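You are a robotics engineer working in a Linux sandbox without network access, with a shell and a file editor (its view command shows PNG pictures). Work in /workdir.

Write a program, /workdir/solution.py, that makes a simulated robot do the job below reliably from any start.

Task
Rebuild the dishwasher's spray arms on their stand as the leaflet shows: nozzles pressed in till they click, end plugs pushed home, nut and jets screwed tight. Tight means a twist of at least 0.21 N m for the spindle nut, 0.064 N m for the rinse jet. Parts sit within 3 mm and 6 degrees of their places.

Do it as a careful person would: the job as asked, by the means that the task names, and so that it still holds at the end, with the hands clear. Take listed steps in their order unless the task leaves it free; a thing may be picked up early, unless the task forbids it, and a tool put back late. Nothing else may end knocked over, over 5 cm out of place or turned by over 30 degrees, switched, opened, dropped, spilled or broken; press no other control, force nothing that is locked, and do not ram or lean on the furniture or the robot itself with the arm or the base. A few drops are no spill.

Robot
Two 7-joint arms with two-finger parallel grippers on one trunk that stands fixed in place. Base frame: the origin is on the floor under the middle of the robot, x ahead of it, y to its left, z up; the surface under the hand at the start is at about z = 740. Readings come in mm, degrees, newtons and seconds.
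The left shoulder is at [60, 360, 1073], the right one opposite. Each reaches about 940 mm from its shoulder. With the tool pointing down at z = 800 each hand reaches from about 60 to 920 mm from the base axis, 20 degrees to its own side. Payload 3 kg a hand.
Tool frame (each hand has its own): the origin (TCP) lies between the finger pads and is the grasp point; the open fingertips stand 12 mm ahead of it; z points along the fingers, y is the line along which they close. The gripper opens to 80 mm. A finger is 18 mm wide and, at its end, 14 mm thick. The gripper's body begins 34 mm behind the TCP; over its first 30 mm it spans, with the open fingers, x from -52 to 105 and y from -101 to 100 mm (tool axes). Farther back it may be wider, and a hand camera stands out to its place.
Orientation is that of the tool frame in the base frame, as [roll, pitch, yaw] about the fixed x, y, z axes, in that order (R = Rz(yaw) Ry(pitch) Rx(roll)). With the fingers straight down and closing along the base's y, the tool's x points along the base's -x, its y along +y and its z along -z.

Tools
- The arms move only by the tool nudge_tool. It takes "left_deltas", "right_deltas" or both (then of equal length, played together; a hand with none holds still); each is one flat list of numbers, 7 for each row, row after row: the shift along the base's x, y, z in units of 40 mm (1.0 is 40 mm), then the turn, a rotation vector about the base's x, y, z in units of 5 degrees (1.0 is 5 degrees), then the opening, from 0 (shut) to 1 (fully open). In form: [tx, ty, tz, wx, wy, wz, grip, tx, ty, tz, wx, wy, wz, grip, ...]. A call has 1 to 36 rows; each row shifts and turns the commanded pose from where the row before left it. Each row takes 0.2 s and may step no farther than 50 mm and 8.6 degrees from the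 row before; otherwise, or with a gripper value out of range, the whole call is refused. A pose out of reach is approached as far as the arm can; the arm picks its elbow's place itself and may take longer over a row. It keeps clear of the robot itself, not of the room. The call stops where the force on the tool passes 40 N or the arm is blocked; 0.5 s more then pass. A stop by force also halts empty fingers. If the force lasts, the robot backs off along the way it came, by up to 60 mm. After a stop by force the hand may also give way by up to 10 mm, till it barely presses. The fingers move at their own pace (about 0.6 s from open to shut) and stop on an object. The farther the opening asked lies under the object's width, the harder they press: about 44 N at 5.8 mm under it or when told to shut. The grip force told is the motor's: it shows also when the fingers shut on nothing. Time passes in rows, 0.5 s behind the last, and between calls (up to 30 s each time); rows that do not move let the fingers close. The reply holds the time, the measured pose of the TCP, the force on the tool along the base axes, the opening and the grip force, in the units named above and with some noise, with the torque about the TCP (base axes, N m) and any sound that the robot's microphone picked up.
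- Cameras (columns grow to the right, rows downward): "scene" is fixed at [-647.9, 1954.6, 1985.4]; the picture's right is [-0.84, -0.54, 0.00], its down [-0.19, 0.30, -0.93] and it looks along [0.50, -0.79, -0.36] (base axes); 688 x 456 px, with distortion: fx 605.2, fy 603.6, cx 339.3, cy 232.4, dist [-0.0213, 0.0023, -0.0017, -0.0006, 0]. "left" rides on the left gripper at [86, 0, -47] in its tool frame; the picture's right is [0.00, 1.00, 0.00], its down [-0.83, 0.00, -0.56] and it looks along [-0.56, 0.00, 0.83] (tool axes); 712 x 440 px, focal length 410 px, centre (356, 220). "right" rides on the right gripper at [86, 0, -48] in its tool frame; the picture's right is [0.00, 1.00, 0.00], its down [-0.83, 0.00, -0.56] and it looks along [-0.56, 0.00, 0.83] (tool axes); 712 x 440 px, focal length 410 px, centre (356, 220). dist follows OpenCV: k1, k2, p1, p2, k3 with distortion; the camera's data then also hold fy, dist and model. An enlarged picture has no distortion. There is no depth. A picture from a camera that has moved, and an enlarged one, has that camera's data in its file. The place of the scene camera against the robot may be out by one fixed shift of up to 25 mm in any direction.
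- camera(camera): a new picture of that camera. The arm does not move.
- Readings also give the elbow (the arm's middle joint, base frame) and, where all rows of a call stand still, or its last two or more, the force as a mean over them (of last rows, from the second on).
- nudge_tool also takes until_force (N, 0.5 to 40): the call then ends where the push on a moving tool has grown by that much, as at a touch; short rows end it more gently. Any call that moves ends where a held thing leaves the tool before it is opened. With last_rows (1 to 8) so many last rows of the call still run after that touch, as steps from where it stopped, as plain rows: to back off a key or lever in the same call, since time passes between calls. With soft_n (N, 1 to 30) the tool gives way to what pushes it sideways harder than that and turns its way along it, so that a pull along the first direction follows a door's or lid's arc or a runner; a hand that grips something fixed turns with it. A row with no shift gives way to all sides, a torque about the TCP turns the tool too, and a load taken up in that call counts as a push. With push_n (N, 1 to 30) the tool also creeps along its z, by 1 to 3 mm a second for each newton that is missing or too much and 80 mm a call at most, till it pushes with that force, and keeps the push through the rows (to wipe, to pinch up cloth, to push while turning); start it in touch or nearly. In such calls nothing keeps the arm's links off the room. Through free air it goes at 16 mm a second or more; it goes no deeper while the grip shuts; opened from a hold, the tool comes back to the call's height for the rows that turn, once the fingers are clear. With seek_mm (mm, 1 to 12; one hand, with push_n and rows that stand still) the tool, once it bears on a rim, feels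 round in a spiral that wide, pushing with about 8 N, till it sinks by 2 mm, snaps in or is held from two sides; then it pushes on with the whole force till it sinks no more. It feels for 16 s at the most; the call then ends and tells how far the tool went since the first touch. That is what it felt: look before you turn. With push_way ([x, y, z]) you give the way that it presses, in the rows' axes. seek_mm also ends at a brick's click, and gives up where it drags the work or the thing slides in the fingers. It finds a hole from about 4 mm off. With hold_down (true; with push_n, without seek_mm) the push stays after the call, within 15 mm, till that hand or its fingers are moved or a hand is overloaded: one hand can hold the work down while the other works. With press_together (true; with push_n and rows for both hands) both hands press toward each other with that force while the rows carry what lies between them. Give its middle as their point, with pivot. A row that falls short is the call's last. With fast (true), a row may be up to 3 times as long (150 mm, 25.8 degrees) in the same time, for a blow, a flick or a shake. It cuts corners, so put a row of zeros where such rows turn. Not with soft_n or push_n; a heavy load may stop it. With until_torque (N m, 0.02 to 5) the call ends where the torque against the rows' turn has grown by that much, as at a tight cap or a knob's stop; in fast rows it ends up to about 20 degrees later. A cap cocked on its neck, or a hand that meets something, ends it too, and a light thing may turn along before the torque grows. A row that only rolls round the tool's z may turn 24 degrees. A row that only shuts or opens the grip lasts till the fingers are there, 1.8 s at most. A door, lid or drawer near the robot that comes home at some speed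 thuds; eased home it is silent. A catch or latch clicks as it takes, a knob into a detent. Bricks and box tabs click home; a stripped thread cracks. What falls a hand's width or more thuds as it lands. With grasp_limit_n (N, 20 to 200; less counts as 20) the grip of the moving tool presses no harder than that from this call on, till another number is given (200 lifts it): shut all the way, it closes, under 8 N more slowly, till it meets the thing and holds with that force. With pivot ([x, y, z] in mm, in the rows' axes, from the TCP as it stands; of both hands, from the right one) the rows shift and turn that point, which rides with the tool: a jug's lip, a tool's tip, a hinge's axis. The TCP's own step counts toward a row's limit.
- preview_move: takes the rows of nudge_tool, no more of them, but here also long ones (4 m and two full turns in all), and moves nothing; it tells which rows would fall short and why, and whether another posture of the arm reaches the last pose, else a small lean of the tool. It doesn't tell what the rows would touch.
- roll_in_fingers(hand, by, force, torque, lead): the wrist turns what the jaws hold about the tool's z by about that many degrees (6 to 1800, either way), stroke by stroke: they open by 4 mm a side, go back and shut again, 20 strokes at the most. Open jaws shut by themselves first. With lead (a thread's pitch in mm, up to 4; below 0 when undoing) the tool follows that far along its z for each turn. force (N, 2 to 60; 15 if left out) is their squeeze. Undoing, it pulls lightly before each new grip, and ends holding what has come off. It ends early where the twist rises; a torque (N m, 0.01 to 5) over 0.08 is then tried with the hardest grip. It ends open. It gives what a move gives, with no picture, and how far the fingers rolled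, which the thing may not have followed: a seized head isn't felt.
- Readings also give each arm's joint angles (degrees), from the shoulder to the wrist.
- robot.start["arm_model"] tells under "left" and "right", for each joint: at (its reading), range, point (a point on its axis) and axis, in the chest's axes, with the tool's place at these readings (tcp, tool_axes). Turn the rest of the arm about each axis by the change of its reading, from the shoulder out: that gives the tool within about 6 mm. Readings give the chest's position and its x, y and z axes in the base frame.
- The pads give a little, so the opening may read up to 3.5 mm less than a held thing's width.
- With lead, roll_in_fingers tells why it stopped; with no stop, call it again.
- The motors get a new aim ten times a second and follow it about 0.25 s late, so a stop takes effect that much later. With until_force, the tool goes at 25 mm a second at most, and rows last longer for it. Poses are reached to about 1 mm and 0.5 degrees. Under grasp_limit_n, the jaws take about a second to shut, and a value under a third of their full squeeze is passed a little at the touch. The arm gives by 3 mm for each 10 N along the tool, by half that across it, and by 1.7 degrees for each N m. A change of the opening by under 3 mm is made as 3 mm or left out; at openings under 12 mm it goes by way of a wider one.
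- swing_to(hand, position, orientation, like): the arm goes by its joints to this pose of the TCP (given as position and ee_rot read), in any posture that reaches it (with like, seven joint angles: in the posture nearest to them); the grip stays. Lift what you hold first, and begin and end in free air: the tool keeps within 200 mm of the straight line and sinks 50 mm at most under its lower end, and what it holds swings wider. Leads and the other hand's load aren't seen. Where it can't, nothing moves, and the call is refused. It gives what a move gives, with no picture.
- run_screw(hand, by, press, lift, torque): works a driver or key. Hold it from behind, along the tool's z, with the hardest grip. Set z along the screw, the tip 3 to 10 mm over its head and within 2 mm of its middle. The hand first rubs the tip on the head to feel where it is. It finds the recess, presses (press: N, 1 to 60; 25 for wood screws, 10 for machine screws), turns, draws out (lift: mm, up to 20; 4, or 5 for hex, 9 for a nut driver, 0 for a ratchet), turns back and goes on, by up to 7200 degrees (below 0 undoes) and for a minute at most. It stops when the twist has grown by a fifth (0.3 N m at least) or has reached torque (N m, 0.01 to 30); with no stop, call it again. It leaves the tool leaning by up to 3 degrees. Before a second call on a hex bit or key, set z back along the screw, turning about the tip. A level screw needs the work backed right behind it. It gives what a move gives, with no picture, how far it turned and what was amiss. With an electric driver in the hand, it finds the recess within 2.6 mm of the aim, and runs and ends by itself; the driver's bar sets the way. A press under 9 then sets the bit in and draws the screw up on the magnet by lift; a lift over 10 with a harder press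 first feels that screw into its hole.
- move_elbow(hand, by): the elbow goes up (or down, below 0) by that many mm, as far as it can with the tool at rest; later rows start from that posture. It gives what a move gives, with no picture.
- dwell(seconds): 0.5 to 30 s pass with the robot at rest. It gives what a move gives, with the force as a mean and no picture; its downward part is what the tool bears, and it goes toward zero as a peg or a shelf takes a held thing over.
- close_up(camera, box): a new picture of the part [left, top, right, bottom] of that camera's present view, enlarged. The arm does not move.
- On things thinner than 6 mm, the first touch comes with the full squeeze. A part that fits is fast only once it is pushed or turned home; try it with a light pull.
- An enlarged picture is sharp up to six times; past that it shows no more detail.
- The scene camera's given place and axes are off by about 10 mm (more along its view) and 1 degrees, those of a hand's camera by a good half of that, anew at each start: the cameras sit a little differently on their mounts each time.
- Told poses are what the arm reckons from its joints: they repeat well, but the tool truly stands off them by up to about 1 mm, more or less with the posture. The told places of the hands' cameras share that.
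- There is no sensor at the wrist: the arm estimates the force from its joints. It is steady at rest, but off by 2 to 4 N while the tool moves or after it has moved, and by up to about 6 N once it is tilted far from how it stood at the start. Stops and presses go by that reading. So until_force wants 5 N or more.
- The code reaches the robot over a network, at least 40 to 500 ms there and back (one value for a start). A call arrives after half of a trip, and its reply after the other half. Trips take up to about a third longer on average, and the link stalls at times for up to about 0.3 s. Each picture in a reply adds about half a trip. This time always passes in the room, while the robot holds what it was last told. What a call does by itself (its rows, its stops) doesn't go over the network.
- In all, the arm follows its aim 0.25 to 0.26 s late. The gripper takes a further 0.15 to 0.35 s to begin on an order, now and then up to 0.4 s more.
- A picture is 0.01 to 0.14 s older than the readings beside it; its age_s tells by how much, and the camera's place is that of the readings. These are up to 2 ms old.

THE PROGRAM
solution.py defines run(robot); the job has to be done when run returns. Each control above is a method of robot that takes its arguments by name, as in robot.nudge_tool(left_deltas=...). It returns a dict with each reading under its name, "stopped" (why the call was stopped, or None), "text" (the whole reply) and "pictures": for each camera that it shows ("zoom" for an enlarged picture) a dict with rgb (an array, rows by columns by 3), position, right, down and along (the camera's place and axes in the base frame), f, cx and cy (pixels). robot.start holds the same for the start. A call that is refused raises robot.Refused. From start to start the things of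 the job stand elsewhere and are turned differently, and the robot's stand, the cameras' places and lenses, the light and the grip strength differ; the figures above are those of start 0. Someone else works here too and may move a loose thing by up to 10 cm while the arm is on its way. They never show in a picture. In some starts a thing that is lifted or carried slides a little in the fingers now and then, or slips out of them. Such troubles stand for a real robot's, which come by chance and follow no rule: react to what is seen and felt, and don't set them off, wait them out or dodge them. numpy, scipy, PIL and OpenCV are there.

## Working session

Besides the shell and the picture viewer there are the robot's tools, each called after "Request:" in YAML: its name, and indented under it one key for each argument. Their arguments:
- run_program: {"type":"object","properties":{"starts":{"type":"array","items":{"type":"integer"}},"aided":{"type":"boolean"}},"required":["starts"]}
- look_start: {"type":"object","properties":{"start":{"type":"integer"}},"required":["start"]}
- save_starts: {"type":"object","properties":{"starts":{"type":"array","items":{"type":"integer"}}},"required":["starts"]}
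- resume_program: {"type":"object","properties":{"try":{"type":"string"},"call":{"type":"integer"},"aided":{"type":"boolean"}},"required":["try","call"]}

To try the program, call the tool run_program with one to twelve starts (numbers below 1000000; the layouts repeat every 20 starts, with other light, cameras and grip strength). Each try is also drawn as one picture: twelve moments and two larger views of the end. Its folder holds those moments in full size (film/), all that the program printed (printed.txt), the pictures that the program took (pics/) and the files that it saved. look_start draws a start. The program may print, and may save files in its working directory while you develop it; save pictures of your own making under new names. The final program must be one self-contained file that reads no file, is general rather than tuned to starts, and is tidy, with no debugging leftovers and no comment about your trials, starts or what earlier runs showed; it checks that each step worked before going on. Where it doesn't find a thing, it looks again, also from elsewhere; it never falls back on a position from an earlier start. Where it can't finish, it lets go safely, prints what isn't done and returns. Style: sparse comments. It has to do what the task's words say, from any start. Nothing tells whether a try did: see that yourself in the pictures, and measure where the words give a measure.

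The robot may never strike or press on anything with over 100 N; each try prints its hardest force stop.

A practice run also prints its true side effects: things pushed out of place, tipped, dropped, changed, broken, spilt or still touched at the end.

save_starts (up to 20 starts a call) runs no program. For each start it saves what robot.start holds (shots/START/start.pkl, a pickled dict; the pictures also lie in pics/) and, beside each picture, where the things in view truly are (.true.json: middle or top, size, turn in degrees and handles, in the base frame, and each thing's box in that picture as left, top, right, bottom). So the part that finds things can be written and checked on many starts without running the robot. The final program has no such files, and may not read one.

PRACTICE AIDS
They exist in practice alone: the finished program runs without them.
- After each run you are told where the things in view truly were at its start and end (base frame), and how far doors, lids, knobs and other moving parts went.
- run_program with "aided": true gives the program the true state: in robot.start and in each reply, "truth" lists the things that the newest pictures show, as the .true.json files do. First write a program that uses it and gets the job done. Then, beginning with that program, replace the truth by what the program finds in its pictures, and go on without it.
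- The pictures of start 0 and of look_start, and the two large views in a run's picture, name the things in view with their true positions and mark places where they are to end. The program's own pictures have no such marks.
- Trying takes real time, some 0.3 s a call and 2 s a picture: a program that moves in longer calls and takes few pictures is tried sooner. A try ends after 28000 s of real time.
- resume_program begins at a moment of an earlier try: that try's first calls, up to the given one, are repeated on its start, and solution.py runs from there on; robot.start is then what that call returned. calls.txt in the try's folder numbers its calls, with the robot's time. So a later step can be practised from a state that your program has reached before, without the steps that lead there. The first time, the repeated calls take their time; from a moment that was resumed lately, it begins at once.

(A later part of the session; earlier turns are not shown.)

```bash
cd /workdir; cat src/c_fit.py src/d_arm.py
```

```text
# ---------------------------------------------------------------- pictures

def edge_field(tone):
    """Edge directions as doubled angles, so that both polarities count alike."""
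    smooth = cv2.GaussianBlur(tone, (0, 0), 0.7)
    gx, gy = (cv2.Sobel(smooth, cv2.CV_32F, *d, scale=1 / 8) for d in ((1, 0), (0, 1)))
    xx, yy, xy = (gx * gx).mean(2), (gy * gy).mean(2), (gx * gy).mean(2)
    return np.dstack([xx - yy, 2 * xy]) / (xx + yy + 0.015 ** 2)[..., None]


def hues(rgb):
    r, g, b = cv2.split(np.log(rgb.astype(np.float32) + 8))
    return np.dstack([r - g, b - g, (r + g + b) / 3])


def colour_cast(rgb):
    """How far a camera's colours are off, judged by the bench's wood."""
    off = hues(rgb[::4, ::4]).reshape(-1, 3) - WOOD
    wood = (np.abs(off) < vec(0.13, 0.15, 0.45)).all(1)
    return np.median(off[wood], 0) * vec(1, 1, 0) if wood.mean() > 0.1 else np.zeros(3)


class Sight:
    """A camera at a pose, with the things that may stand in its way."""

    def __init__(self, camera, blockers, f=410.0, centre=(356, 220), size=(712, 440)):
        self.camera, self.blockers, self.f = camera, list(blockers), f
        self.centre, self.size = vec(*centre) - 0.5, vec(*size)

    def project(self, points):
        q = (np.asarray(points) - self.camera.p) @ self.camera.R
        return self.centre + self.f * q[..., :2] / np.maximum(q[..., 2:], 1.0)

    def inside(self, uv, border=3):
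        return np.all((uv >= border) & (uv < self.size - border), -1)

    def scale(self, point):
        """Pixels for each mm at that point."""
        return self.f / max((point - self.camera.p) @ self.camera.R[:, 2], 1.0)

    def scale_of(self, shape, pose):
        cloud = pose(shape.cloud)
        inside = self.inside(self.project(cloud))
        return self.scale((cloud[inside] if inside.any() else cloud).mean(0))

    def shows(self, points, blockers=()):
        seen = self.inside(self.project(points))
        for shape, pose in self.blockers + list(blockers):
            back, sight = pose.inv(), points - self.camera.p
            to = pose(shape.middle) - self.camera.p
            share = np.clip(sight @ to / np.sum(sight ** 2, 1), 0, 1)
            near = seen & (np.linalg.norm(share[:, None] * sight - to, axis=1) < shape.radius)
            if near.any():
                seen[near] = ~shape.hides(back(self.camera.p), back(points[near]))
        return seen


class View(Sight):
    """A picture from a hand's camera."""

    def __init__(self, picture, tool, mount, blockers=(), cast=None):
        self.rgb, self.tool = np.asarray(picture['rgb'], np.uint8), tool
        super().__init__(tool @ mount, blockers, picture['f'], (picture['cx'], picture['cy']), self.rgb.shape[1::-1])
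        self.cast = colour_cast(self.rgb) if cast is None else cast
        self.tone = cv2.GaussianBlur(np.log(self.rgb.astype(np.float32) + 25), (0, 0), 0.9)
        self._slopes, self._likeness = None, {}

    def read(self, image, uv):
        uv = np.asarray(uv, np.float32)
        flat = uv.reshape(-1, 2)
        padded = np.zeros((-(-max(len(flat), 1) // 512) * 512, 2), np.float32)
        padded[:len(flat)] = flat
        got = cv2.remap(image, padded.reshape(-1, 512, 2), None, cv2.INTER_LINEAR, borderMode=cv2.BORDER_REPLICATE)
        return got.reshape(len(padded), -1)[:len(flat)].reshape(uv.shape[:-1] + image.shape[2:])

    def slopes(self, blur):
        if self._slopes is None:
            self._slopes = edge_field(self.tone)
        return cv2.GaussianBlur(self._slopes, (0, 0), blur) * np.float32(np.hypot(1, blur / 2))

    def likeness(self, colour):
        """How well each pixel has that colour, from 0 to 1."""
        if colour not in self._likeness:
            mean, spread = COLOURS[colour]
            off = (hues(cv2.GaussianBlur(self.rgb, (0, 0), 0.8)) - self.cast - mean) / spread
            self._likeness[colour] = (1 / (1 + (np.sum(off ** 2, 2) / 2) ** 2)).astype(np.float32)
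        return self._likeness[colour]

    def outline(self, shape, pose, blockers=(), spacing=6.0):
        """The shape's visible edge points and tangents, in its own frame."""
        return shape.edges(pose.inv()(self.camera.p), spacing / self.scale_of(shape, pose), lambda p: self.shows(pose(p), blockers))

    def normals(self, points, tangents):
        uv = self.project(points)
        along = unit(self.project(points + 0.1 * tangents) - uv)
        return uv, along[..., ::-1] * vec(-1, 1)

    def nearest_edges(self, uv, normal, reach):
        """For each point the offset along its normal to the likeliest edge, and that edge's strength."""
        span = int(np.ceil(2.2 * reach)) + 2
        steps = np.arange(-span, span + 1)
        line = uv[:, None] + steps[:, None] * normal[:, None]
        side = normal[:, None, ::-1] * vec(1, -1)
        profile = sum(self.read(self.tone, line + k * side) for k in (-2, 0, 2)) / 3
        slope = np.sqrt(np.mean((profile[:, 2:] - profile[:, :-2]) ** 2, 2)) / 2
        left, mid, right = slope[:, :-2], slope[:, 1:-1], slope[:, 2:]
        steps = steps[2:-2]
        strength = mid / (mid + 0.015) * ((mid >= left) & (mid > right) & (mid > 0.005))
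        best = np.argmax(strength * np.exp(-0.5 * (steps / reach) ** 2), 1)
        left, mid, right, strength = (a[np.arange(len(uv)), best] for a in (left, mid, right, strength))
        return steps[best] + 0.5 * (right - left) / np.maximum(2 * mid - left - right, 1e-6) * (strength > 0), strength


class Match:
    """Edge points of a shape, paired with the picture's edges."""

    def __init__(self, view, shape, pose, reach, blockers=()):
        self.view, self.reach = view, reach
        self.points, self.tangents = view.outline(shape, pose, blockers)
        uv, self.normal = view.normals(pose(self.points), self.tangents @ pose.R.T)
        self.offset, self.strength = view.nearest_edges(uv, self.normal, reach)
        self.uv = uv + self.offset[:, None] * self.normal
        self.weight = np.sqrt(self.strength)

    def misses(self, pose):
        return np.sum((self.view.project(pose(self.points)) - self.uv) * self.normal, 1)

    def agreement(self, tolerance):
        return self.strength * np.exp(-0.5 * (self.offset / tolerance) ** 2)


def slide(views, shape, pose, offsets, yaws=(0,), grain=1.0, blockers=()):
    """Scores the shape's edges at every shift and yaw; gives an array, yaws by shifts."""
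    score, count = np.zeros((len(yaws), len(offsets))), np.zeros((len(yaws), 1))
    for view in views:
        scale = view.scale_of(shape, pose)
        field = view.slopes(max(0.7, 0.6 * grain * scale))
        for k, yaw in enumerate(yaws):
            turned = Pose(pose.p, rz(yaw) @ pose.R)
            points, tangents = view.outline(shape, turned, blockers, max(5.0, 1.5 * grain * scale))
            points, tangents = (a[::1 + len(a) // 160] for a in (points, tangents))
            if len(points):
                _, n = view.normals(turned(points), tangents @ turned.R.T)
                doubled = np.c_[n[:, 0] ** 2 - n[:, 1] ** 2, 2 * n[:, 0] * n[:, 1]]
                uv = view.project(turned(points) + offsets[:, None])
                score[k] += np.sum(np.sum(view.read(field, uv) * doubled, 2) * view.inside(uv), 1)
                count[k] += len(points)
    return score / np.maximum(count, 8)


def grid(spans, step, axes=np.eye(3)):
    ticks = [np.arange(-round(s / step), round(s / step) + 1) * step for s in spans]
    return np.stack(np.meshgrid(*ticks), -1).reshape(-1, 3) @ axes.T


def fit(views, shape, pose, slack, reach=1.0, blockers=(), axes=np.eye(3)):
    """Draws a pose onto the pictures' edges. slack is its leeway in mm and degrees along axes.

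    Gives the pose and a quality from 0 to 1."""
    basis = np.kron(np.eye(2), axes) * np.asarray(slack, float)
    x = np.zeros(6)
    for share in (1.0, 0.7, 0.45, 0.3, 0.2, 0.15):
        now = pose.nudged(basis @ x)
        matches = [Match(v, shape, now, max(1.3, reach * share * v.scale_of(shape, now)), blockers) for v in views]
        if sum(len(m.points) for m in matches) < 8:
            return pose, 0.0
        weight = np.concatenate([m.weight / m.reach for m in matches])

        def misses(y):
            return np.concatenate([m.misses(pose.nudged(basis @ y)) for m in matches])

        reaches = np.concatenate([np.full(len(m.points), m.reach) for m in matches])
        for _ in range(3):
            r = misses(x)
            J = np.column_stack([(misses(x + 0.01 * e) - r) / 0.01 if s else 0 * r for e, s in zip(np.eye(6), slack)])
            w = (weight / (1 + (r / reaches) ** 2)) ** 2 / 4
            x = x - np.linalg.solve(J.T @ (J * w[:, None]) + np.eye(6), J.T @ (w * r) + x)
    pose = pose.nudged(basis @ x)
    return pose, quality(views, shape, pose, blockers)


def quality(views, shape, pose, blockers=()):
    """The share of the shape's edges that the pictures show. Pictures from several places get more leeway."""
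    leeway = 0.25 if all(norm(v.tool.p - views[0].tool.p) < 5 for v in views) else 1.5
    matches = [Match(v, shape, pose, max(1.0, leeway * v.scale_of(shape, pose)), blockers) for v in views]
    scores = np.concatenate([m.agreement(m.reach) for m in matches])
    across = np.concatenate([np.abs(m.tangents[:, 0]) < 0.9 for m in matches])
    share = scores.sum() / max(len(scores), 20)
    # A long thing's long edges alone don't tell whether it has moved along them.
    return float(min(share, 0.15 + scores[across].mean()) if shape.radius > 50 and across.sum() > 8 else share)


def home_in(views, shape, pose, spans, grain, yaw_span=0.0, blockers=(), axes=np.eye(3), down_to=0.8):
    """Searches the shifts (and yaws) round a pose, from coarse to fine."""
    spans = np.asarray(spans, float)
    while True:
        step = np.degrees(grain / shape.radius)
        yaws = np.arange(-round(yaw_span / step), round(yaw_span / step) + 1) * step
        offsets = grid(spans, grain, axes)
        score = slide(views, shape, pose, offsets, yaws, grain, blockers)
        k, j = np.unravel_index(score.argmax(), score.shape)
        pose = Pose(pose.p + offsets[j], rz(yaws[k]) @ pose.R)
        if grain <= down_to:
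            return pose
        spans, yaw_span, grain = np.minimum(spans, 1.5 * grain), min(yaw_span, step), grain / 2


def tint(views, kind, pose, blockers=()):
    """How well the placed thing shows its colour, from 0 to 1."""
    points, values = pose(kind.core), []
    for view in views:
        values += list(view.read(view.likeness(kind.colour), view.project(points[view.shows(points, blockers)])))
    return float(np.sum(values) / max(len(values), 8))


def standing_out(tone, radius):
    """How far each pixel differs from the ground round it, from 0 to 1."""
    ground = cv2.medianBlur(((tone[1::3, 1::3] - 3.2) * 100).astype(np.uint8), 2 * radius + 1)
    off = np.mean((tone - cv2.resize(ground.astype(np.float32) / 100 + 3.205, tone.shape[1::-1])) ** 2, 2)
    return off / (off + 0.07 ** 2)


class Overhead:
    """Pictures laid on a level plane, where a thing's outline from above can be searched for everywhere."""

    def __init__(self, views, kind, z, step, region, blockers):
        self.step = step
        xs, ys = (np.arange(low, high, step) for low, high in zip(*region))
        self.points = points = np.dstack([*np.meshgrid(xs, ys), np.full((len(ys), len(xs)), z)])
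        total, weights = 0.0, 1e-3
        for view in views:
            uv, coarse = view.project(points), points[1::3, 1::3]
            seen = view.shows(coarse.reshape(-1, 3), blockers).reshape(coarse.shape[:2]).astype(np.float32)
            seen = cv2.resize(cv2.erode(seen, np.ones((3, 3))), (len(xs), len(ys)))
            weight = (seen * unit(view.camera.p - points)[..., 2] ** 10).astype(np.float32)[..., None]
            tone = view.read(cv2.GaussianBlur(view.tone, (0, 0), 0.3 * step), uv)
            edges, colour = edge_field(tone), view.read(view.likeness(kind.colour), uv)
            edges -= 0.8 * cv2.GaussianBlur(edges, (0, 0), 3)
            if kind.shape.radius < 50:
                colour *= standing_out(tone, int(17 / step))
            elif kind.grips:
                colour *= 0.25 * standing_out(tone, int(40 / step))
            total, weights = total + weight * np.dstack([edges, colour]), weights + weight
        self.fields = total / weights

    def score(self, shape, R):
        half = int((shape.radius + norm(shape.middle)) / self.step) + 5
        size, pose = 2 * half + 1, Pose(R=R)
        points, tangents = shape.edges(R.T @ EZ * 1e4, self.step)
        points, (tx, ty, _) = pose(points), (tangents @ R.T).T
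        cells = tuple(np.round(points[:, 1::-1] / self.step).astype(int).T + half)
        stamps = np.zeros((3, size, size), np.float32)
        np.add.at(stamps[0], cells, (ty * ty - tx * tx) / len(points))
        np.add.at(stamps[1], cells, -2 * tx * ty / len(points))
        for hull in shape.hulls:
            cv2.fillConvexPoly(stamps[2], cv2.convexHull(np.round(pose(hull)[:, :2] / self.step + half).astype(np.int32)), 1)
        around = cv2.dilate(stamps[2], np.ones((9, 9))) - cv2.dilate(stamps[2], np.ones((3, 3)))
        stamps[2] = 0.6 * stamps[2] / stamps[2].sum() - 0.4 * around / around.sum()
        return sum(cv2.filter2D(field, -1, cv2.GaussianBlur(stamp, (0, 0), 0.6), borderType=cv2.BORDER_CONSTANT)
                   for field, stamp in zip(cv2.split(self.fields), stamps))


def guesses(views, kind, rest, floor, region, count, blockers=(), free=None):
    """The likeliest places of a thing that rests that way on that height; free tells where it may lie."""
    shape = LEAFLET_FOOT if kind.shape is LEAFLET else kind.shape
    step = float(np.clip(shape.radius / 50, 1.5, 3.5))
    widest = max((rest(h) for h in shape.hulls), key=lambda h: np.ptp(h[:, :2], axis=0).prod())
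    top = widest[:, 2].max() - (0 if abs(rest.R[2, 2]) > 0.99 else 0.35 * np.ptp(widest[:, 2]))
    if free:
        xy = np.moveaxis(np.mgrid[tuple(slice(low, high, 10) for low, high in zip(*region))], 0, -1)
        xy = xy[free(xy, floor)]
        if not len(xy):
            return []
        region = xy.min(0) - 15, xy.max(0) + 15
    plane = Overhead(views, kind, floor + top, step, region, blockers)
    if free:
        plane.fields[~free(plane.points, floor)] = 0
    period = 360 / kind.order if abs(rest.R[2, 2]) > 0.99 else 360
    yaws = np.linspace(0, period, int(np.ceil(np.radians(period) * shape.radius / (3 * step))), endpoint=False)
    if shape is LEAFLET_FOOT:
        yaws = yaws[np.abs(wrap(yaws)) < 50]
    best, best_yaw = np.full(plane.points.shape[:2], -9.0), np.zeros(plane.points.shape[:2])
    for yaw in yaws:
        score = plane.score(shape, rz(yaw) @ rest.R)
        best_yaw[score > best] = yaw
        best = np.maximum(best, score)
    found = []
    while len(found) < count and best.max() > 0.1:
        j, i = np.unravel_index(best.argmax(), best.shape)
        found.append(Pose((*plane.points[j, i, :2], floor), rz(best_yaw[j, i])) @ rest)
        cv2.circle(best, (int(i), int(j)), int(min(0.7 * shape.radius, 0.5 * np.ptp(shape.cloud, axis=0)[:2].min()) / step), -9, -1)
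    return found


def find_mount(views, poses):
    """Where the camera sits on the hand, from the stand's pose in each view and from the open fingers.

    Gives the mount, the stand's pose and by how many mm the views disagree."""
    stand = Pose((*poses[0].p[:2], TABLE), rz(poses[0].yaw))
    matches, fingers, x = [Match(v, STAND, p, 1.5) for v, p in zip(views, poses)], [], np.zeros(15)
    leeway = vec(30, 30, 30, 3, 3, 3, 99, 99, 0.5, 0.2, 0.2, 99, 0.6, 0.6, 0.6)

    def misses(y):
        for view in views:
            view.camera = view.tool @ MOUNT.nudged(y[:6])
        return np.concatenate([0.3 * m.weight * m.misses(stand.nudged(y[6:12])) for m in matches] + [y / leeway] +
                              [0.2 * m.weight * m.misses(m.view.tool @ Pose(y[12:])) for m in fingers])

    for reach in (7, 3, 1.5, None):
        x = least_squares(misses, x, loss='soft_l1', f_scale=0.2).x
        misses(x)
        if reach:
            fingers = [Match(v, v.blockers[0][0], v.tool @ Pose(x[12:]), reach) for v in views]
    stand = stand.nudged(x[6:12])
    scatter = max(np.sqrt(np.average(m.misses(stand) ** 2, weights=m.weight + 1e-6)) / m.view.scale(stand.p) for m in matches)
    return MOUNT.nudged(x[:6]), stand, scatter
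# ---------------------------------------------------------------- the arms

class Trouble(Exception):
    """A step didn't go as planned."""


def stance(yaw, pitch=0.0):
    """Tool axes: fingers down, the camera behind; a positive pitch raises the camera."""
    return rz(yaw) @ ry(pitch) @ DOWN


def lean_and_yaw(R):
    lean = swing(-EZ, R[:, 2])
    return turn_of(lean), heading((lean.T @ R @ DOWN)[:, 0])


def straight(a, b, step, step_angle=7.5):
    gap = a.gap(b)
    n = max(1, int(np.ceil(max(norm(gap[:3]) / step, norm(gap[3:]) / step_angle))))
    return [a.toward(b, (k + 1) / n) for k in range(n)]


class Arm:
    def __init__(self, robot, side):
        self.robot, self.side, self.sign = robot, side, 1 if side == 'left' else -1
        model, chest = robot.start['arm_model'][side], vec(*robot.start['chest position'])
        self.rest, self.limits = vec(*model['at']), np.array(model['range'], float)
        self.pivots, self.axes = np.array(model['point']) + chest, unit(model['axis'])
        self.opening, self.mount, self.cast = 80.0, MOUNT, None
        self.load, self.came_from, self.clicked = None, None, False
        self.home = Pose((330, self.sign * 700, 1100), stance(self.sign * 30))
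        self.note(robot.start)
        self.rest_pose = self.aim = self.pose

    def note(self, reply):
        self.clicked |= bool(re.search(r'heard:.*(snap|click)', reply.get('text', '')))
        angles = reply[self.side + '_ee_rot']
        self.pose = Pose(reply[self.side + '_position'], Rotation.from_euler('xyz', angles, degrees=True).as_matrix())
        self.width = reply[self.side + '_width']
        self.force = vec(*reply[self.side + '_wrist_force'])
        self.joints = vec(*reply[self.side + '_joint angles'])
        return reply

    @property
    def parked(self):
        return norm(self.pose.p - self.home.p) < 10

    def bearing(self, p):
        return heading(p - self.pivots[0])

    def solve(self, poses):
        """Joint angles for the poses, and the room that is left to the limits (degrees; below 0: out of reach)."""
        goal_p, goal_R = np.array([t.p for t in poses]), np.array([t.R for t in poses])
        q = np.tile(self.rest, (len(poses), 1))
        swivel = np.array([self.bearing(p) for p in goal_p]) - self.bearing(self.rest_pose.p)
        yaws = np.array([lean_and_yaw(R)[1] for R in goal_R]) - lean_and_yaw(self.rest_pose.R)[1]
        q[:, 0] += swivel * np.sign(self.axes[0, 2])
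        q[:, 6] += (yaws - swivel) * np.sign(self.axes[6, 2])
        middle = self.limits[6].mean()
        for _ in range(30):
            R, p, axes, pivots = np.tile(np.eye(3), (len(q), 1, 1)), np.zeros((len(q), 3)), [], []
            for axis, pivot, dq in zip(self.axes, self.pivots, (q - self.rest).T):
                axes.append(R @ axis)
                pivots.append(R @ pivot + p)
                R = R @ turn(np.outer(dq, axis))
                p = pivots[-1] - R @ pivot
            p, R = R @ self.rest_pose.p + p, R @ self.rest_pose.R
            miss = np.c_[(goal_p - p) / 300, np.radians(turn_of(goal_R @ R.transpose(0, 2, 1)))]
            J = np.stack([np.c_[np.cross(a, p - c) / 300, a] for a, c in zip(axes, pivots)], 2)
            dq = np.degrees(np.einsum('nij,ni->nj', J, np.linalg.solve(
                J @ J.transpose(0, 2, 1) + 0.002 * np.eye(6), miss[..., None])[..., 0]))
            q += dq / np.maximum(1, np.abs(dq).max(1, keepdims=True) / 15)
        q[:, 6] = middle + wrap(q[:, 6] - middle)
        room = np.minimum(q - self.limits[:, 0], self.limits[:, 1] - q).min(1)
        # Keep away from a stretched elbow, from a wrist that would flip, and from the other hand's resting place.
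        room = np.min([room, q[:, 3] - 33, 84 - np.abs(q[:, 4]), q[:, 5] * np.cos(np.radians(q[:, 4])) + 1], 0)
        apart = np.linalg.norm(goal_p[:, :2] - self.home.p[:2] * (1, -1), axis=1) > 340
        return q, np.where(apart & (np.linalg.norm(miss, axis=1) < 0.004), room, -99)

    def glide(self, a, b, step=40.0):
        """Poses from a to b. The tool passes through upright, and turns the way round that the last joint allows."""
        (lean_a, yaw_a), (lean_b, yaw_b) = lean_and_yaw(a.R), lean_and_yaw(b.R)
        q = self.solve([a, b])[0]
        last = self.joints[6] if norm(a.gap(self.pose)[3:]) < 5 and norm(a.p[:2] - self.pose.p[:2]) < 60 else q[0, 6]
        needed = (q[1, 6] - last) * np.sign(self.axes[6, 2]) + self.bearing(b.p) - self.bearing(a.p)
        spin = needed + wrap(yaw_b - yaw_a - needed)
        middle = (lean_a + lean_b) / 2 * (norm(lean_a - lean_b) < 25)
        tilt = 2 * max(norm(lean_a - middle), norm(lean_b - middle))
        n = 2 * int(np.ceil(max(norm(b.p - a.p) / step, (abs(spin) + 0.6 * tilt) / 7.5, np.hypot(spin, tilt) / 7, 1) / 2))
        return [Pose(a.p + t * (b.p - a.p), turn(middle + abs(2 * t - 1) * ((lean_a, lean_b)[int(t > 0.5)] - middle)) @ stance(yaw_a + t * spin))
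                for t in (np.arange(n) + 1) / n]

    def rows(self, poses):
        gaps = [a.gap(b) for a, b in zip([self.aim] + poses, poses)]
        return [float(x) for g in gaps for x in (*g[:3] / 40, *g[3:] / 5, self.opening / 80)]

    def can(self, poses):
        reply = self.robot.preview_move(**{self.side + '_deltas': self.rows(poses)})
        return self.side + ' hand would fall short' not in reply

    def play(self, poses, **options):
        """Runs through the poses, one for each row. Gives the reason if it was stopped."""
        for k in range(0, len(poses), 36):
            part = poses[k:k + 36]
            stopped = self.note(self.robot.nudge_tool(**{self.side + '_deltas': self.rows(part)}, **options))['stopped']
            self.aim = self.pose if stopped else part[-1]
            if stopped:
                return stopped

    def fly(self, poses, settle=2):
        """A move through free air; the aim is kept in step with where the tool gets to."""
        stopped = self.play(poses + poses[-1:] * settle)
        gap = self.aim.gap(self.pose)
        astray = max(norm(gap[:3]) / 2, norm(gap[3:]))
        self.aim = self.aim.toward(self.pose, 1.0 if astray > 1 else 0.4)
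        if stopped or astray > 5:
            raise Trouble(f'the {self.side} arm did not get through ({stopped or "out of reach"})')

    def move(self, goal, step=30.0, within=np.inf):
        self.fly(straight(self.aim, goal, step))
        self.close_in(goal, within)

    def close_in(self, goal, within):
        for _ in range(3):
            gap = self.pose.gap(goal)
            if max(norm(gap[:3]), norm(gap[3:])) < within:
                break
            self.fly([self.aim.nudged(gap)])

    def press(self, shift, force, step):
        """Moves straight by that shift, or till a touch. Gives whether it touched."""
        return bool(self.play(straight(self.aim, self.aim.shifted(shift), step), until_force=force))

    def feel(self, way):
        """Feels round for the hole that the held part has missed."""
        self.play([self.aim] * 4, push_n=9, push_way=[float(x) for x in way], seek_mm=3)
        self.aim = self.pose

    def ease(self):
        """Stops pushing."""
        self.play([self.pose] * 2)

    def back_off(self, shift):
        self.play(straight(self.aim, self.pose.shifted(shift), 8))
        self.aim = self.pose

    def twist(self, by, torque, lead):
        """Turns the part between the fingers on its thread. Gives the twist that was reached, if one ended it."""
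        text = self.note(self.robot.roll_in_fingers(hand=self.side, by=by, force=15, torque=torque, lead=lead))['text']
        self.aim, self.opening = self.pose, self.width
        slipped = re.search(r'at about ([\d.]+) N m', text)
        return torque if 'rose to the torque' in text else float(slipped[1]) if slipped else 0.0

    def unwind(self):
        """Brings a high arm back to its usual posture if it has drifted into another."""
        goal = Pose((480, self.sign * 380, 1050), stance(0))
        usual = self.solve([self.pose, goal])[0]
        if np.abs(self.joints - usual[0]).max() > 50 or self.joints[5] < 2:
            self.note(self.robot.swing_to(hand=self.side, position=goal.p.tolist(), orientation=[180, 0, 180], like=usual[1].tolist()))
            self.aim = self.pose

    def set_jaws(self, opening, **options):
        self.opening = float(np.clip(opening, 0, 80))
        self.play([self.aim] * 2, **options)

    def check_hold(self):
        if self.width < 6:
            raise Trouble(f'the {self.load[0].name} slipped out')

    def outline(self, load=None):
        """Points on the hand and on what it holds, in the tool's frame."""
        load = load or self.load
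        return np.vstack([HAND[::3], finger_points(max(self.width, self.opening))] + ([load[1](load[0].shape.cloud)] if load else []))

    def blockers(self, tool):
        return [(finger_shape(self.width), tool)] + ([(self.load[0].shape, tool @ self.load[1])] if self.load else [])

    def would_see(self, tool, points, bodies):
        """The share of the points that the camera would show with the tool in that pose."""
        return Sight(tool @ self.mount, self.blockers(tool)).shows(points, bodies).mean()

    def look(self, points=None):
        """A picture from the hand's camera; with points, an enlarged one of them."""
        camera, box = self.pose @ self.mount, None
        if points is not None:
            q = camera.inv()(points)
            uv = np.clip(vec(356, 220) + 410 * q[:, :2] / np.maximum(q[:, 2:], 10), 0, (712, 440))
            half = vec(356, 220) * np.clip(np.max((np.ptp(uv, axis=0) + 12) / (712, 440)), 1 / 6, 1)
            middle = np.clip((uv.min(0) + uv.max(0)) / 2, half, (712, 440) - half)
            box = [int(x) for x in (*middle - half, *middle + half)] if half[0] < 320 else None
        if box:
            picture = self.robot.close_up(camera=self.side, box=box)['pictures']['zoom']
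        else:
            picture = self.robot.camera(camera=self.side)['pictures'][self.side]
        axes = Rotation.from_matrix(np.column_stack([picture[k] for k in ('right', 'down', 'along')])).as_matrix()
        tool = Pose(self.pose.p, axes @ MOUNT.R.T)
        return View(picture, tool, self.mount, self.blockers(tool), self.cast)
```

```bash
cd /workdir; cat src/e_site.py src/f_plan.py
```

```text
# ---------------------------------------------------------------- what stands where

BENCH = (vec(180, -760), vec(1140, 760))
FLOORS = (TABLE + BOARD_TOP, TABLE, TABLE + PLATE_TOP)
SURE = 0.42
STOCK = dict(stand=1, board=2, leaflet=1, blue=4, red=2, plug=2, ring=1, jet=2, wash=1, rinse=1, coupling=1, bush=1, nut=1)


class Thing:
    """One thing on the bench. Once it is fitted, its pose is kept relative to its host."""

    def __init__(self, kind):
        self.kind, self.shape, self.name = kind, kind.shape, kind.name
        self.host = self.local = None
        self.lost, self.held, self.snags = True, False, 0

    @property
    def pose(self):
        return self.host.pose @ self.local if self.host else self.local

    @property
    def middle(self):
        return self.pose(self.shape.middle)

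    @property
    def present(self):
        return not (self.lost or self.held) and (not self.host or self.host.present)

    def place(self, pose):
        self.local, self.lost = self.host.pose.inv() @ pose if self.host else pose, False

    def attach(self, host):
        pose, self.host = self.pose, host
        self.place(pose)

    def lose(self):
        self.attach(None)
        self.lost, self.held = True, False

    def rides_on(self, other):
        return self.host is not None and (self.host is other or self.host.rides_on(other))


class Terrain:
    """A height map in millimetre cells. What clears it can also be lowered and lifted straight."""

    def __init__(self, bodies):
        self.size = (BENCH[1] - BENCH[0]).astype(int)
        self.maps = {0: np.full(self.size, TABLE, np.float32)}
        for shape, pose in bodies:
            cloud = pose(shape.cloud)
            (i0, j0), (i1, j1) = self.cells(cloud.min(0) - 2), self.cells(cloud.max(0) + 2)
            xy = np.mgrid[i0:i1 + 1, j0:j1 + 1].reshape(2, -1).T + BENCH[0]
            patch = self.maps[0][i0:i1 + 1, j0:j1 + 1]
            patch[:] = np.maximum(patch, shape.heights(pose, xy).reshape(patch.shape))

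    def cells(self, points):
        return np.clip((points[..., :2] - BENCH[0] + 0.5).astype(int), 0, self.size - 1)

    def height(self, points, margin=0):
        if margin not in self.maps:
            disc = cv2.getStructuringElement(cv2.MORPH_ELLIPSE if margin < 12 else cv2.MORPH_RECT, (2 * margin + 1,) * 2)
            self.maps[margin] = cv2.dilate(self.maps[0], disc)
        cells = self.cells(points)
        return self.maps[margin][cells[..., 0], cells[..., 1]]

    def headroom(self, points, margin):
        """For each set of points, the least height over whatever stands within the margin."""
        return (points[..., 2] - self.height(points, margin)).min(-1)

    def level_with(self, points, floor):
        return np.abs(self.height(points, 2) - floor) < 1.5


class Site:
    def __init__(self):
        self.things = [Thing(KINDS[name]) for name, count in STOCK.items() for _ in range(count)]

    def all(self, kind):
        return [t for t in self.things if t.kind is kind]

    def bodies(self, but=None):
        return [(t.shape, t.pose) for t in self.things if t is not but and t.present]

    def terrain(self, but=None):
        return Terrain(self.bodies(but))

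    def settle(self, views, thing, pose, spread=4.0):
        """Sharpens a guess of a resting thing. Gives its pose and how well the pictures bear it out."""
        kind, level = thing.kind, abs(pose.R[2, 2]) > 0.99
        riders = [t for t in self.things if t.host is thing and t.kind.stem and not t.held]
        shape = Group(thing.shape, [(t.shape, t.local) for t in riders]) if riders else thing.shape
        others = [t for t in self.things if t is not thing and t not in riders and (t.present or t.rides_on(thing))]
        blockers = [(t.shape, pose @ thing.pose.inv() @ t.pose if t.rides_on(thing) else t.pose) for t in others]
        views = [v for v in views if v.shows(pose(shape.cloud[::5]), blockers).mean() > (0.02 if thing.host else 0.15)]
        if not views:
            return pose, None
        spun = not level or kind.order < 24
        grain = float(np.clip(spread / 3, 1.0, shape.radius / 8))
        spin = spun * min(30, np.degrees(spread / shape.radius) + 4 * (kind.shape is RINSE_ARM))

        def match(guess):
            seen, merit = fit(views, shape, guess, (2, 2, 0.2, 0, 0, spun * (2 if thing.host else 5)), 1.5, blockers)
            colour = tint(views, kind, seen, blockers)
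            return seen, merit * min(1.0, colour / 0.5 if thing.lost else 1.0 if thing.host else 0.6 + colour)

        def search(yaw):
            return match(home_in(views, shape, pose.spun(yaw, shape.middle), (spread, spread, 0), grain, spin, blockers))

        best = search(0) if thing.lost else max(match(pose), search(0), key=lambda found: found[1])
        if best[1] < 0.6 and not (level or thing.host) and spread > shape.radius / 2:
            turned = max(map(search, range(45, 360, 45)), key=lambda found: found[1])
            best = turned if turned[1] > best[1] + 0.1 * (not thing.lost) else best
        return best

    def find(self, views, kind, usual=True, region=BENCH, least=SURE):
        """Looks for the lost things of a kind: where they are kept, or in any way that they can lie."""
        lost = [t for t in self.all(kind) if t.lost and not t.held]
        if not lost:
            return
        terrain, found = self.terrain(), []
        tall = [(shape, pose) for shape, pose in self.bodies() if shape is not BOARD]
        ways = list(itertools.product(kind.rests, FLOORS))
        if not kind.grips:
            ways = [(kind.rests[0], TABLE)]
        elif usual:
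            ways = [(kind.rests[0], FLOORS[0])] + [(kind.rests[1], TABLE)] * (kind.shape is NOZZLE)
        for rest, floor in ways:
            if kind.stem and rest is kind.rests[0] and floor != FLOORS[0]:
                continue
            for guess in guesses(views, kind, rest, floor, region, len(lost) + 3, tall, terrain.level_with):
                pose, merit = self.settle(views, lost[0], guess, 4 if kind.grips else 12)
                if merit and merit > (0.6 if kind.shape is LEAFLET else least):
                    found.append((merit, pose))
        for merit, pose in sorted(found, key=lambda f: -f[0]):
            middle = pose(kind.shape.middle)
            if lost and all(norm((t.middle - middle)[:2]) > kind.shape.radius for t in self.all(kind) if t.present):
                log('found', kind.name, ps(pose), round(merit, 2))
                thing = min(lost, key=lambda t: norm(t.middle - middle) if t.pose else np.inf)
                lost.remove(thing)
                if kind.shape is STAND and thing.pose and pose.R[:, 0] @ thing.pose.R[:, 0] < 0:
                    pose = pose @ Pose(R=rz(180))
                thing.place(pose)
# ---------------------------------------------------------------- choosing grasps

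PAD = 3.25
GAP, TIGHT = 3.0, 1.5
PITCH_STEP, YAW_STEP, STEEPEST = 7.5, 15, 52.5


def on_axis(p, R):
    """Whether a grasp lets the wrist turn the part about its own axis."""
    return (np.abs(p[..., :2]).max(-1) < 0.5) & (R[..., 2, 2] < -0.999)


class Grasps:
    """Tool poses in a part's frame, with their widths and a cost for how poorly they hold."""

    def __init__(self, kind):
        p, R, width, cost = [], [], [], []
        for grip in kind.grips:
            u, v = (a.ravel() for a in np.meshgrid(*[np.linspace(-h, h, 13 if h else 1) for h in grip.half]))
            for tilt, flip in itertools.product(np.arange(0, 360, PITCH_STEP), (0, 180)):
                axes = ry(tilt) @ rz(flip)
                for side, back in itertools.product((0, -2.5, 2.5, -5, 5), np.arange(0, 10.6, 1.3)):
                    patch = (np.c_[u, 0 * u, v] @ axes)[:, ::2] + (side, back)
                    patch = patch[(np.abs(patch).max(1) < 8.2) & (np.abs(patch).sum(1) < 14)]
                    extent = norm(np.ptp(patch, axis=0)) if len(patch) else 0
                    if extent >= min(5.0, 1.6 * max(grip.half)):
                        tool = grip.frame @ Pose(axes @ vec(-side, 0, -back - PAD), axes)
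                        p.append(tool.p), R.append(tool.R), width.append(grip.width)
                        cost.append(0.2 * max(0, 13 - extent) + 0.05 * norm(patch.mean(0)) + 0.03 * abs(side)
                                    + 0.02 * norm(grip.frame.p - kind.shape.middle) + grip.cost)
        self.p, self.R, self.width, self.cost = map(np.array, (p, R, width, cost))
        self.turns = np.array(kind.turns)
        if kind.shape in THREADS:
            self.cost += 5 * ~on_axis(self.p, self.R)

    def from_above(self, pose):
        """For each turn of the part and each grasp, whether the jaws close level and point down."""
        up = pose.R[2] @ self.turns
        return (np.abs(up @ self.R[:, :, 1].T) < 0.125) & (up @ self.R[:, :, 2].T < -np.cos(np.radians(STEEPEST + 1)))


class Plan:
    """Which arm takes a thing how, and where the thing goes with that grasp."""

    def __init__(self, cost, arm=None, grasp=None, width=None, start=None, goal=None):
        self.cost, self.arm, self.grasp, self.width = cost, arm, grasp, width
        self.start, self.goal, self.gap = start, goal, GAP
        self.seat = self.lands = None


def yaw_and_pitch(R):
    yaw = np.arctan2(-R[..., 0, 1], R[..., 1, 1])
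    return np.degrees(yaw), np.degrees(np.arctan2(-R[..., 0, 2] * np.cos(yaw) - R[..., 1, 2] * np.sin(yaw), -R[..., 2, 2]))


def placed(points, p, R):
    return np.einsum('nij,kj->nki', R.astype(np.float32), points.astype(np.float32), optimize=True) + p[:, None].astype(np.float32)


class Planner:
    def __init__(self, arms, site):
        self.arms, self.site, self.tables, self.sets, self.failures = arms, site, {}, {}, []

    def grasps(self, kind):
        if kind not in self.sets:
            self.sets[kind] = Grasps(kind)
        return self.sets[kind]

    def strain(self, arm, point, R):
        """A cost for each of the tool axes R at a point: how near the arm comes to its limits, and how it has fared there."""
        key = arm.side, *np.round(point / 12)
        pitches = np.arange(-STEEPEST, STEEPEST + 1, PITCH_STEP)
        if key not in self.tables:
            stances = [stance(y, p) for y in range(0, 360, YAW_STEP) for p in pitches]
            room = arm.solve([Pose(point - 8 * S[:, 2] + 6 * EZ, S) for S in stances])[1].reshape(-1, len(pitches))
            self.tables[key] = np.where(room < 4, np.inf, 0.08 * np.maximum(0, 22 - room) + 0.002 * np.maximum(0, 60 - room))
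        yaw, pitch = yaw_and_pitch(R)
        cost = self.tables[key][np.round(yaw / YAW_STEP).astype(int) % (360 // YAW_STEP),
                                np.clip(np.round((pitch + STEEPEST) / PITCH_STEP).astype(int), 0, len(pitches) - 1)]
        for which, where, (bad_yaw, bad_pitch), penalty in self.failures:
            if which is arm and norm(where - point) < 15:
                off = np.maximum(np.abs(wrap(yaw - bad_yaw)) / YAW_STEP, np.abs(pitch - bad_pitch) / PITCH_STEP)
                cost = cost + np.where(off < 0.6, penalty, 0) + 1.5 * (off < 1.6)
        return cost

    def shun(self, arm, point, R, cost):
        """Notes a stance that didn't work, so that another is tried next."""
        self.failures.append((arm, point, yaw_and_pitch(R), cost))

    @staticmethod
    def crowding(terrain, p, R, width, gaps):
        """A cost for how near the hand comes to things, infinite where it would touch."""
        cost = np.zeros(len(p))
        tests = [(None, gap, int(gap != TIGHT), 1.0, np.inf) for gap in gaps] + [(HAND[::9], 0, 3, 2.0, np.inf), (HAND, 0, 3, 2.0, np.inf)]
        tests += [(None, gaps[-1], 2, 2.0, 0.5), (HAND, 0, 6, 5.0, 1.0), (HAND[::2], 0, 11, 9.0, 0.5)]
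        for points, gap, margin, above, penalty in tests:
            for w in np.unique(width):
                cloud, todo = finger_points(w + 2 * gap) if points is None else points, (width == w) & (cost < np.inf)
                for k in np.array_split(np.flatnonzero(todo), 1 + todo.sum() * len(cloud) // 1000000):
                    cost[k[terrain.headroom(placed(cloud, p[k], R[k]), margin) < above]] += penalty
        return cost

    def options(self, kind, poses, terrain, gaps, allowed=True, staying=False):
        """For each arm and grasp, the least cost of holding a thing in all the poses, and in which of its turns."""
        g = self.grasps(kind)
        turns, upright = g.turns, g.from_above(poses[0])
        s, k = np.nonzero(upright & allowed)
        R, point = poses[0].R @ turns[s] @ g.R[k], poses[0](kind.shape.middle)
        reach = {}
        for arm in self.arms:
            strain = np.max([self.strain(arm, pose(kind.shape.middle), R) for pose in poses], 0)
            away = np.abs(wrap(yaw_and_pitch(R)[0] - yaw_and_pitch(arm.pose.R)[0]))
            reach[arm] = strain + (0.004 if staying else 0.001) * away + 0.001 * max(0, -arm.sign * point[1])
        cost = np.where(np.min(list(reach.values()), 0) < np.inf, (yaw_and_pitch(R)[1] / 35) ** 2, np.inf)
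        for pose in poses:
            ok = cost < np.inf
            p = pose(np.einsum('nij,nj->ni', turns[s[ok]], g.p[k[ok]]))
            cost[ok] += self.crowding(terrain, p, R[ok], g.width[k[ok]], gaps)
        best = {}
        for arm in self.arms:
            table = np.full(upright.shape, np.inf)
            table[s, k] = cost + reach[arm]
            best[arm] = table.min(0), table.argmin(0)
        return best

    def pair(self, thing, picks, places, goal):
        g, plans = self.grasps(thing.kind), []
        for arm in self.arms:
            cost = g.cost + picks[arm][0] + places[arm][0]
            k = cost.argmin()
            start, end = (Pose(R=thing.kind.turns[o[arm][1][k]]) for o in (picks, places))
            plans.append(Plan(cost[k], arm, Pose(g.p[k], g.R[k]), g.width[k], thing.pose @ start, goal @ end))
        return min(plans, key=lambda plan: plan.cost)

    def poke(self, arm, point):
        """The best upright pose with the shut fingertips just over a point."""
        R = np.array([stance(yaw) for yaw in range(0, 360, YAW_STEP)])
        p = np.tile(point + 14.5 * EZ, (len(R), 1))
        away = np.abs(wrap(yaw_and_pitch(R)[0] - yaw_and_pitch(arm.pose.R)[0]))
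        crowding = self.crowding(self.site.terrain(), p, R, np.zeros(len(R)), [0])
        k = np.argmin(self.strain(arm, point, R) + 0.004 * away + np.minimum(crowding, 20))
        return Pose(p[k], R[k])

    def spots(self, terrain, thing, count):
        """Free level places, the roomiest first. The bench is only known to go as far as the large things on it."""
        corner = vec(300, -520)
        xy = np.moveaxis(np.mgrid[corner[0]:780:5, corner[1]:520:5], 0, -1)
        large = np.vstack([pose(shape.cloud)[:, :2] for shape, pose in self.site.bodies() if shape in (BOARD, STAND)])
        bench = np.zeros(xy.shape[:2], np.uint8)
        cv2.fillConvexPoly(bench, cv2.convexHull(np.round((large - corner)[:, ::-1] / 5).astype(np.int32)), 1)
        height, score = terrain.height(xy, 3), np.zeros(xy.shape[:2])
        for floor in FLOORS[:2]:
            level = cv2.distanceTransform(bench & terrain.level_with(xy, floor), cv2.DIST_L2, 3) * 5
            free = cv2.distanceTransform((height < floor + 1.5).astype(np.uint8), cv2.DIST_L2, 3) * 5
            score += (level > thing.shape.radius + 14) * (200 + np.minimum(free, 110) + np.minimum(level, 45))
        score -= 0.1 * np.linalg.norm(xy - thing.middle[:2], axis=-1) + 0.1 * np.abs(xy[..., 1])
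        found = []
        while len(found) < count and score.max() > 0:
            i, j = np.unravel_index(score.argmax(), score.shape)
            found.append(vec(*xy[i, j], height[i, j]))
            cv2.circle(score, (int(j), int(i)), 22, 0, -1)
        return found

    def plan(self, thing, seats):
        """The best way to bring a thing to one of the seats, or else to lay it down so that there is one."""
        kind, full, clear = thing.kind, self.site.terrain(), self.site.terrain(but=thing)
        for gap in (GAP, TIGHT):
            picks = self.options(kind, [thing.pose], full, [gap], staying=True)
            takes = np.min([cost for cost, _ in picks.values()], 0) < np.inf
            plans = []
            for seat, lenient in itertools.product(seats, (False, True) if kind.shape is NOZZLE else (True,)):
                plan = self.pair(thing, picks, self.options(kind, seat.stations(lenient), clear, [0, GAP], takes), seat.pose)
                plan.seat, plan.cost = seat, plan.cost + 1.5 * (lenient and kind.shape is NOZZLE)
                plans.append(plan)
            best = min(plans, key=lambda plan: plan.cost)
            if best.cost > 12 and takes.any() and not thing.host:
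                best = min(best, self.relay(thing, seats, picks, clear), key=lambda plan: plan.cost)
            if best.cost < np.inf:
                roomy = full.headroom((best.start @ best.grasp)(finger_points(best.width + 14)), 2) > 1
                best.gap = 7.0 if roomy else gap
                return best
        raise Trouble(f'found no way to take the {thing.name}')

    def relay(self, thing, seats, picks, clear):
        kind, plans = thing.kind, []
        ends = [self.options(kind, seat.stations(), clear, [0, GAP]) for seat in seats[:2]]
        ends = {arm: (np.min([e[arm][0] for e in ends], 0), ends[0][arm][1]) for arm in self.arms}
        fits = np.min([cost for cost, _ in ends.values()], 0) < np.inf
        g, spots = self.grasps(kind), self.spots(clear, thing, 4)
        for laid, rest in kind.lays:
            costs = g.cost + np.min([cost for cost, _ in picks.values()], 0) + np.where(g.from_above(laid).any(0), 0, np.inf)
            takes = costs <= min(np.sort(costs)[120], 99)
            period = 360 / kind.order if abs(rest.R[2, 2]) > 0.99 else 360
            tipped = abs(rest.R[2, 2] - thing.pose.R[2, 2]) > 0.3
            for spot, yaw in itertools.product(spots, np.arange(0, period, 30)) if takes.any() else ():
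                there = Pose(spot, rz(yaw))
                first = self.pair(thing, picks, self.options(kind, [there @ laid], clear, [GAP], takes), there @ laid)
                if first.cost < np.inf:
                    then = self.pair(thing, self.options(kind, [there @ rest], clear, [GAP], fits), ends, Pose())
                    first.cost += 2 + min(then.cost, 60 if tipped else np.inf)
                    first.lands = there @ rest
                    plans.append(first)
        return min(plans, key=lambda plan: plan.cost, default=Plan(np.inf))


class Seat:
    """Where a part belongs on its host, and how far before that it meets its hole or shaft."""

    def __init__(self, kind, host, at, lead, R=None):
        self.kind, self.host, self.at, self.lead = KINDS[kind], host, Pose(at, R), lead
        self.on_spindle = norm(self.at.p[:2]) < 1
        self.part, self.done = None, False

    @property
    def pose(self):
        pose = self.host.pose @ self.at
        if self.on_spindle:
            pose.p[:2] = (self.host.host or self.host).pose.p[:2]
        return pose

    @property
    def way(self):
        return self.pose.R[:, 2] if self.kind.shape is PLUG else -EZ

    @property
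    def mouth(self):
        """The hole, or the spindle's top."""
        if self.on_spindle:
            return self.pose.p + self.lead * EZ
        return self.pose.p + self.way * 14 * (self.kind.shape is PLUG)

    @property
    def lean(self):
        return angle(self.part.pose.R[:, 2], self.pose.R[:, 2])

    def short(self, pose):
        """How far a part in that pose still has to go."""
        return float((self.pose.p - pose.p) @ self.way)

    def stations(self, lenient=True):
        """The poses in which the hand has to have room. A nozzle can be let go short of its seat, and pressed after."""
        befores = {PLUG: (0, self.lead + 6), NOZZLE: (3 * lenient,)}.get(self.kind.shape, (0,))
        return [self.pose.shifted(-self.way * before) for before in befores]
```

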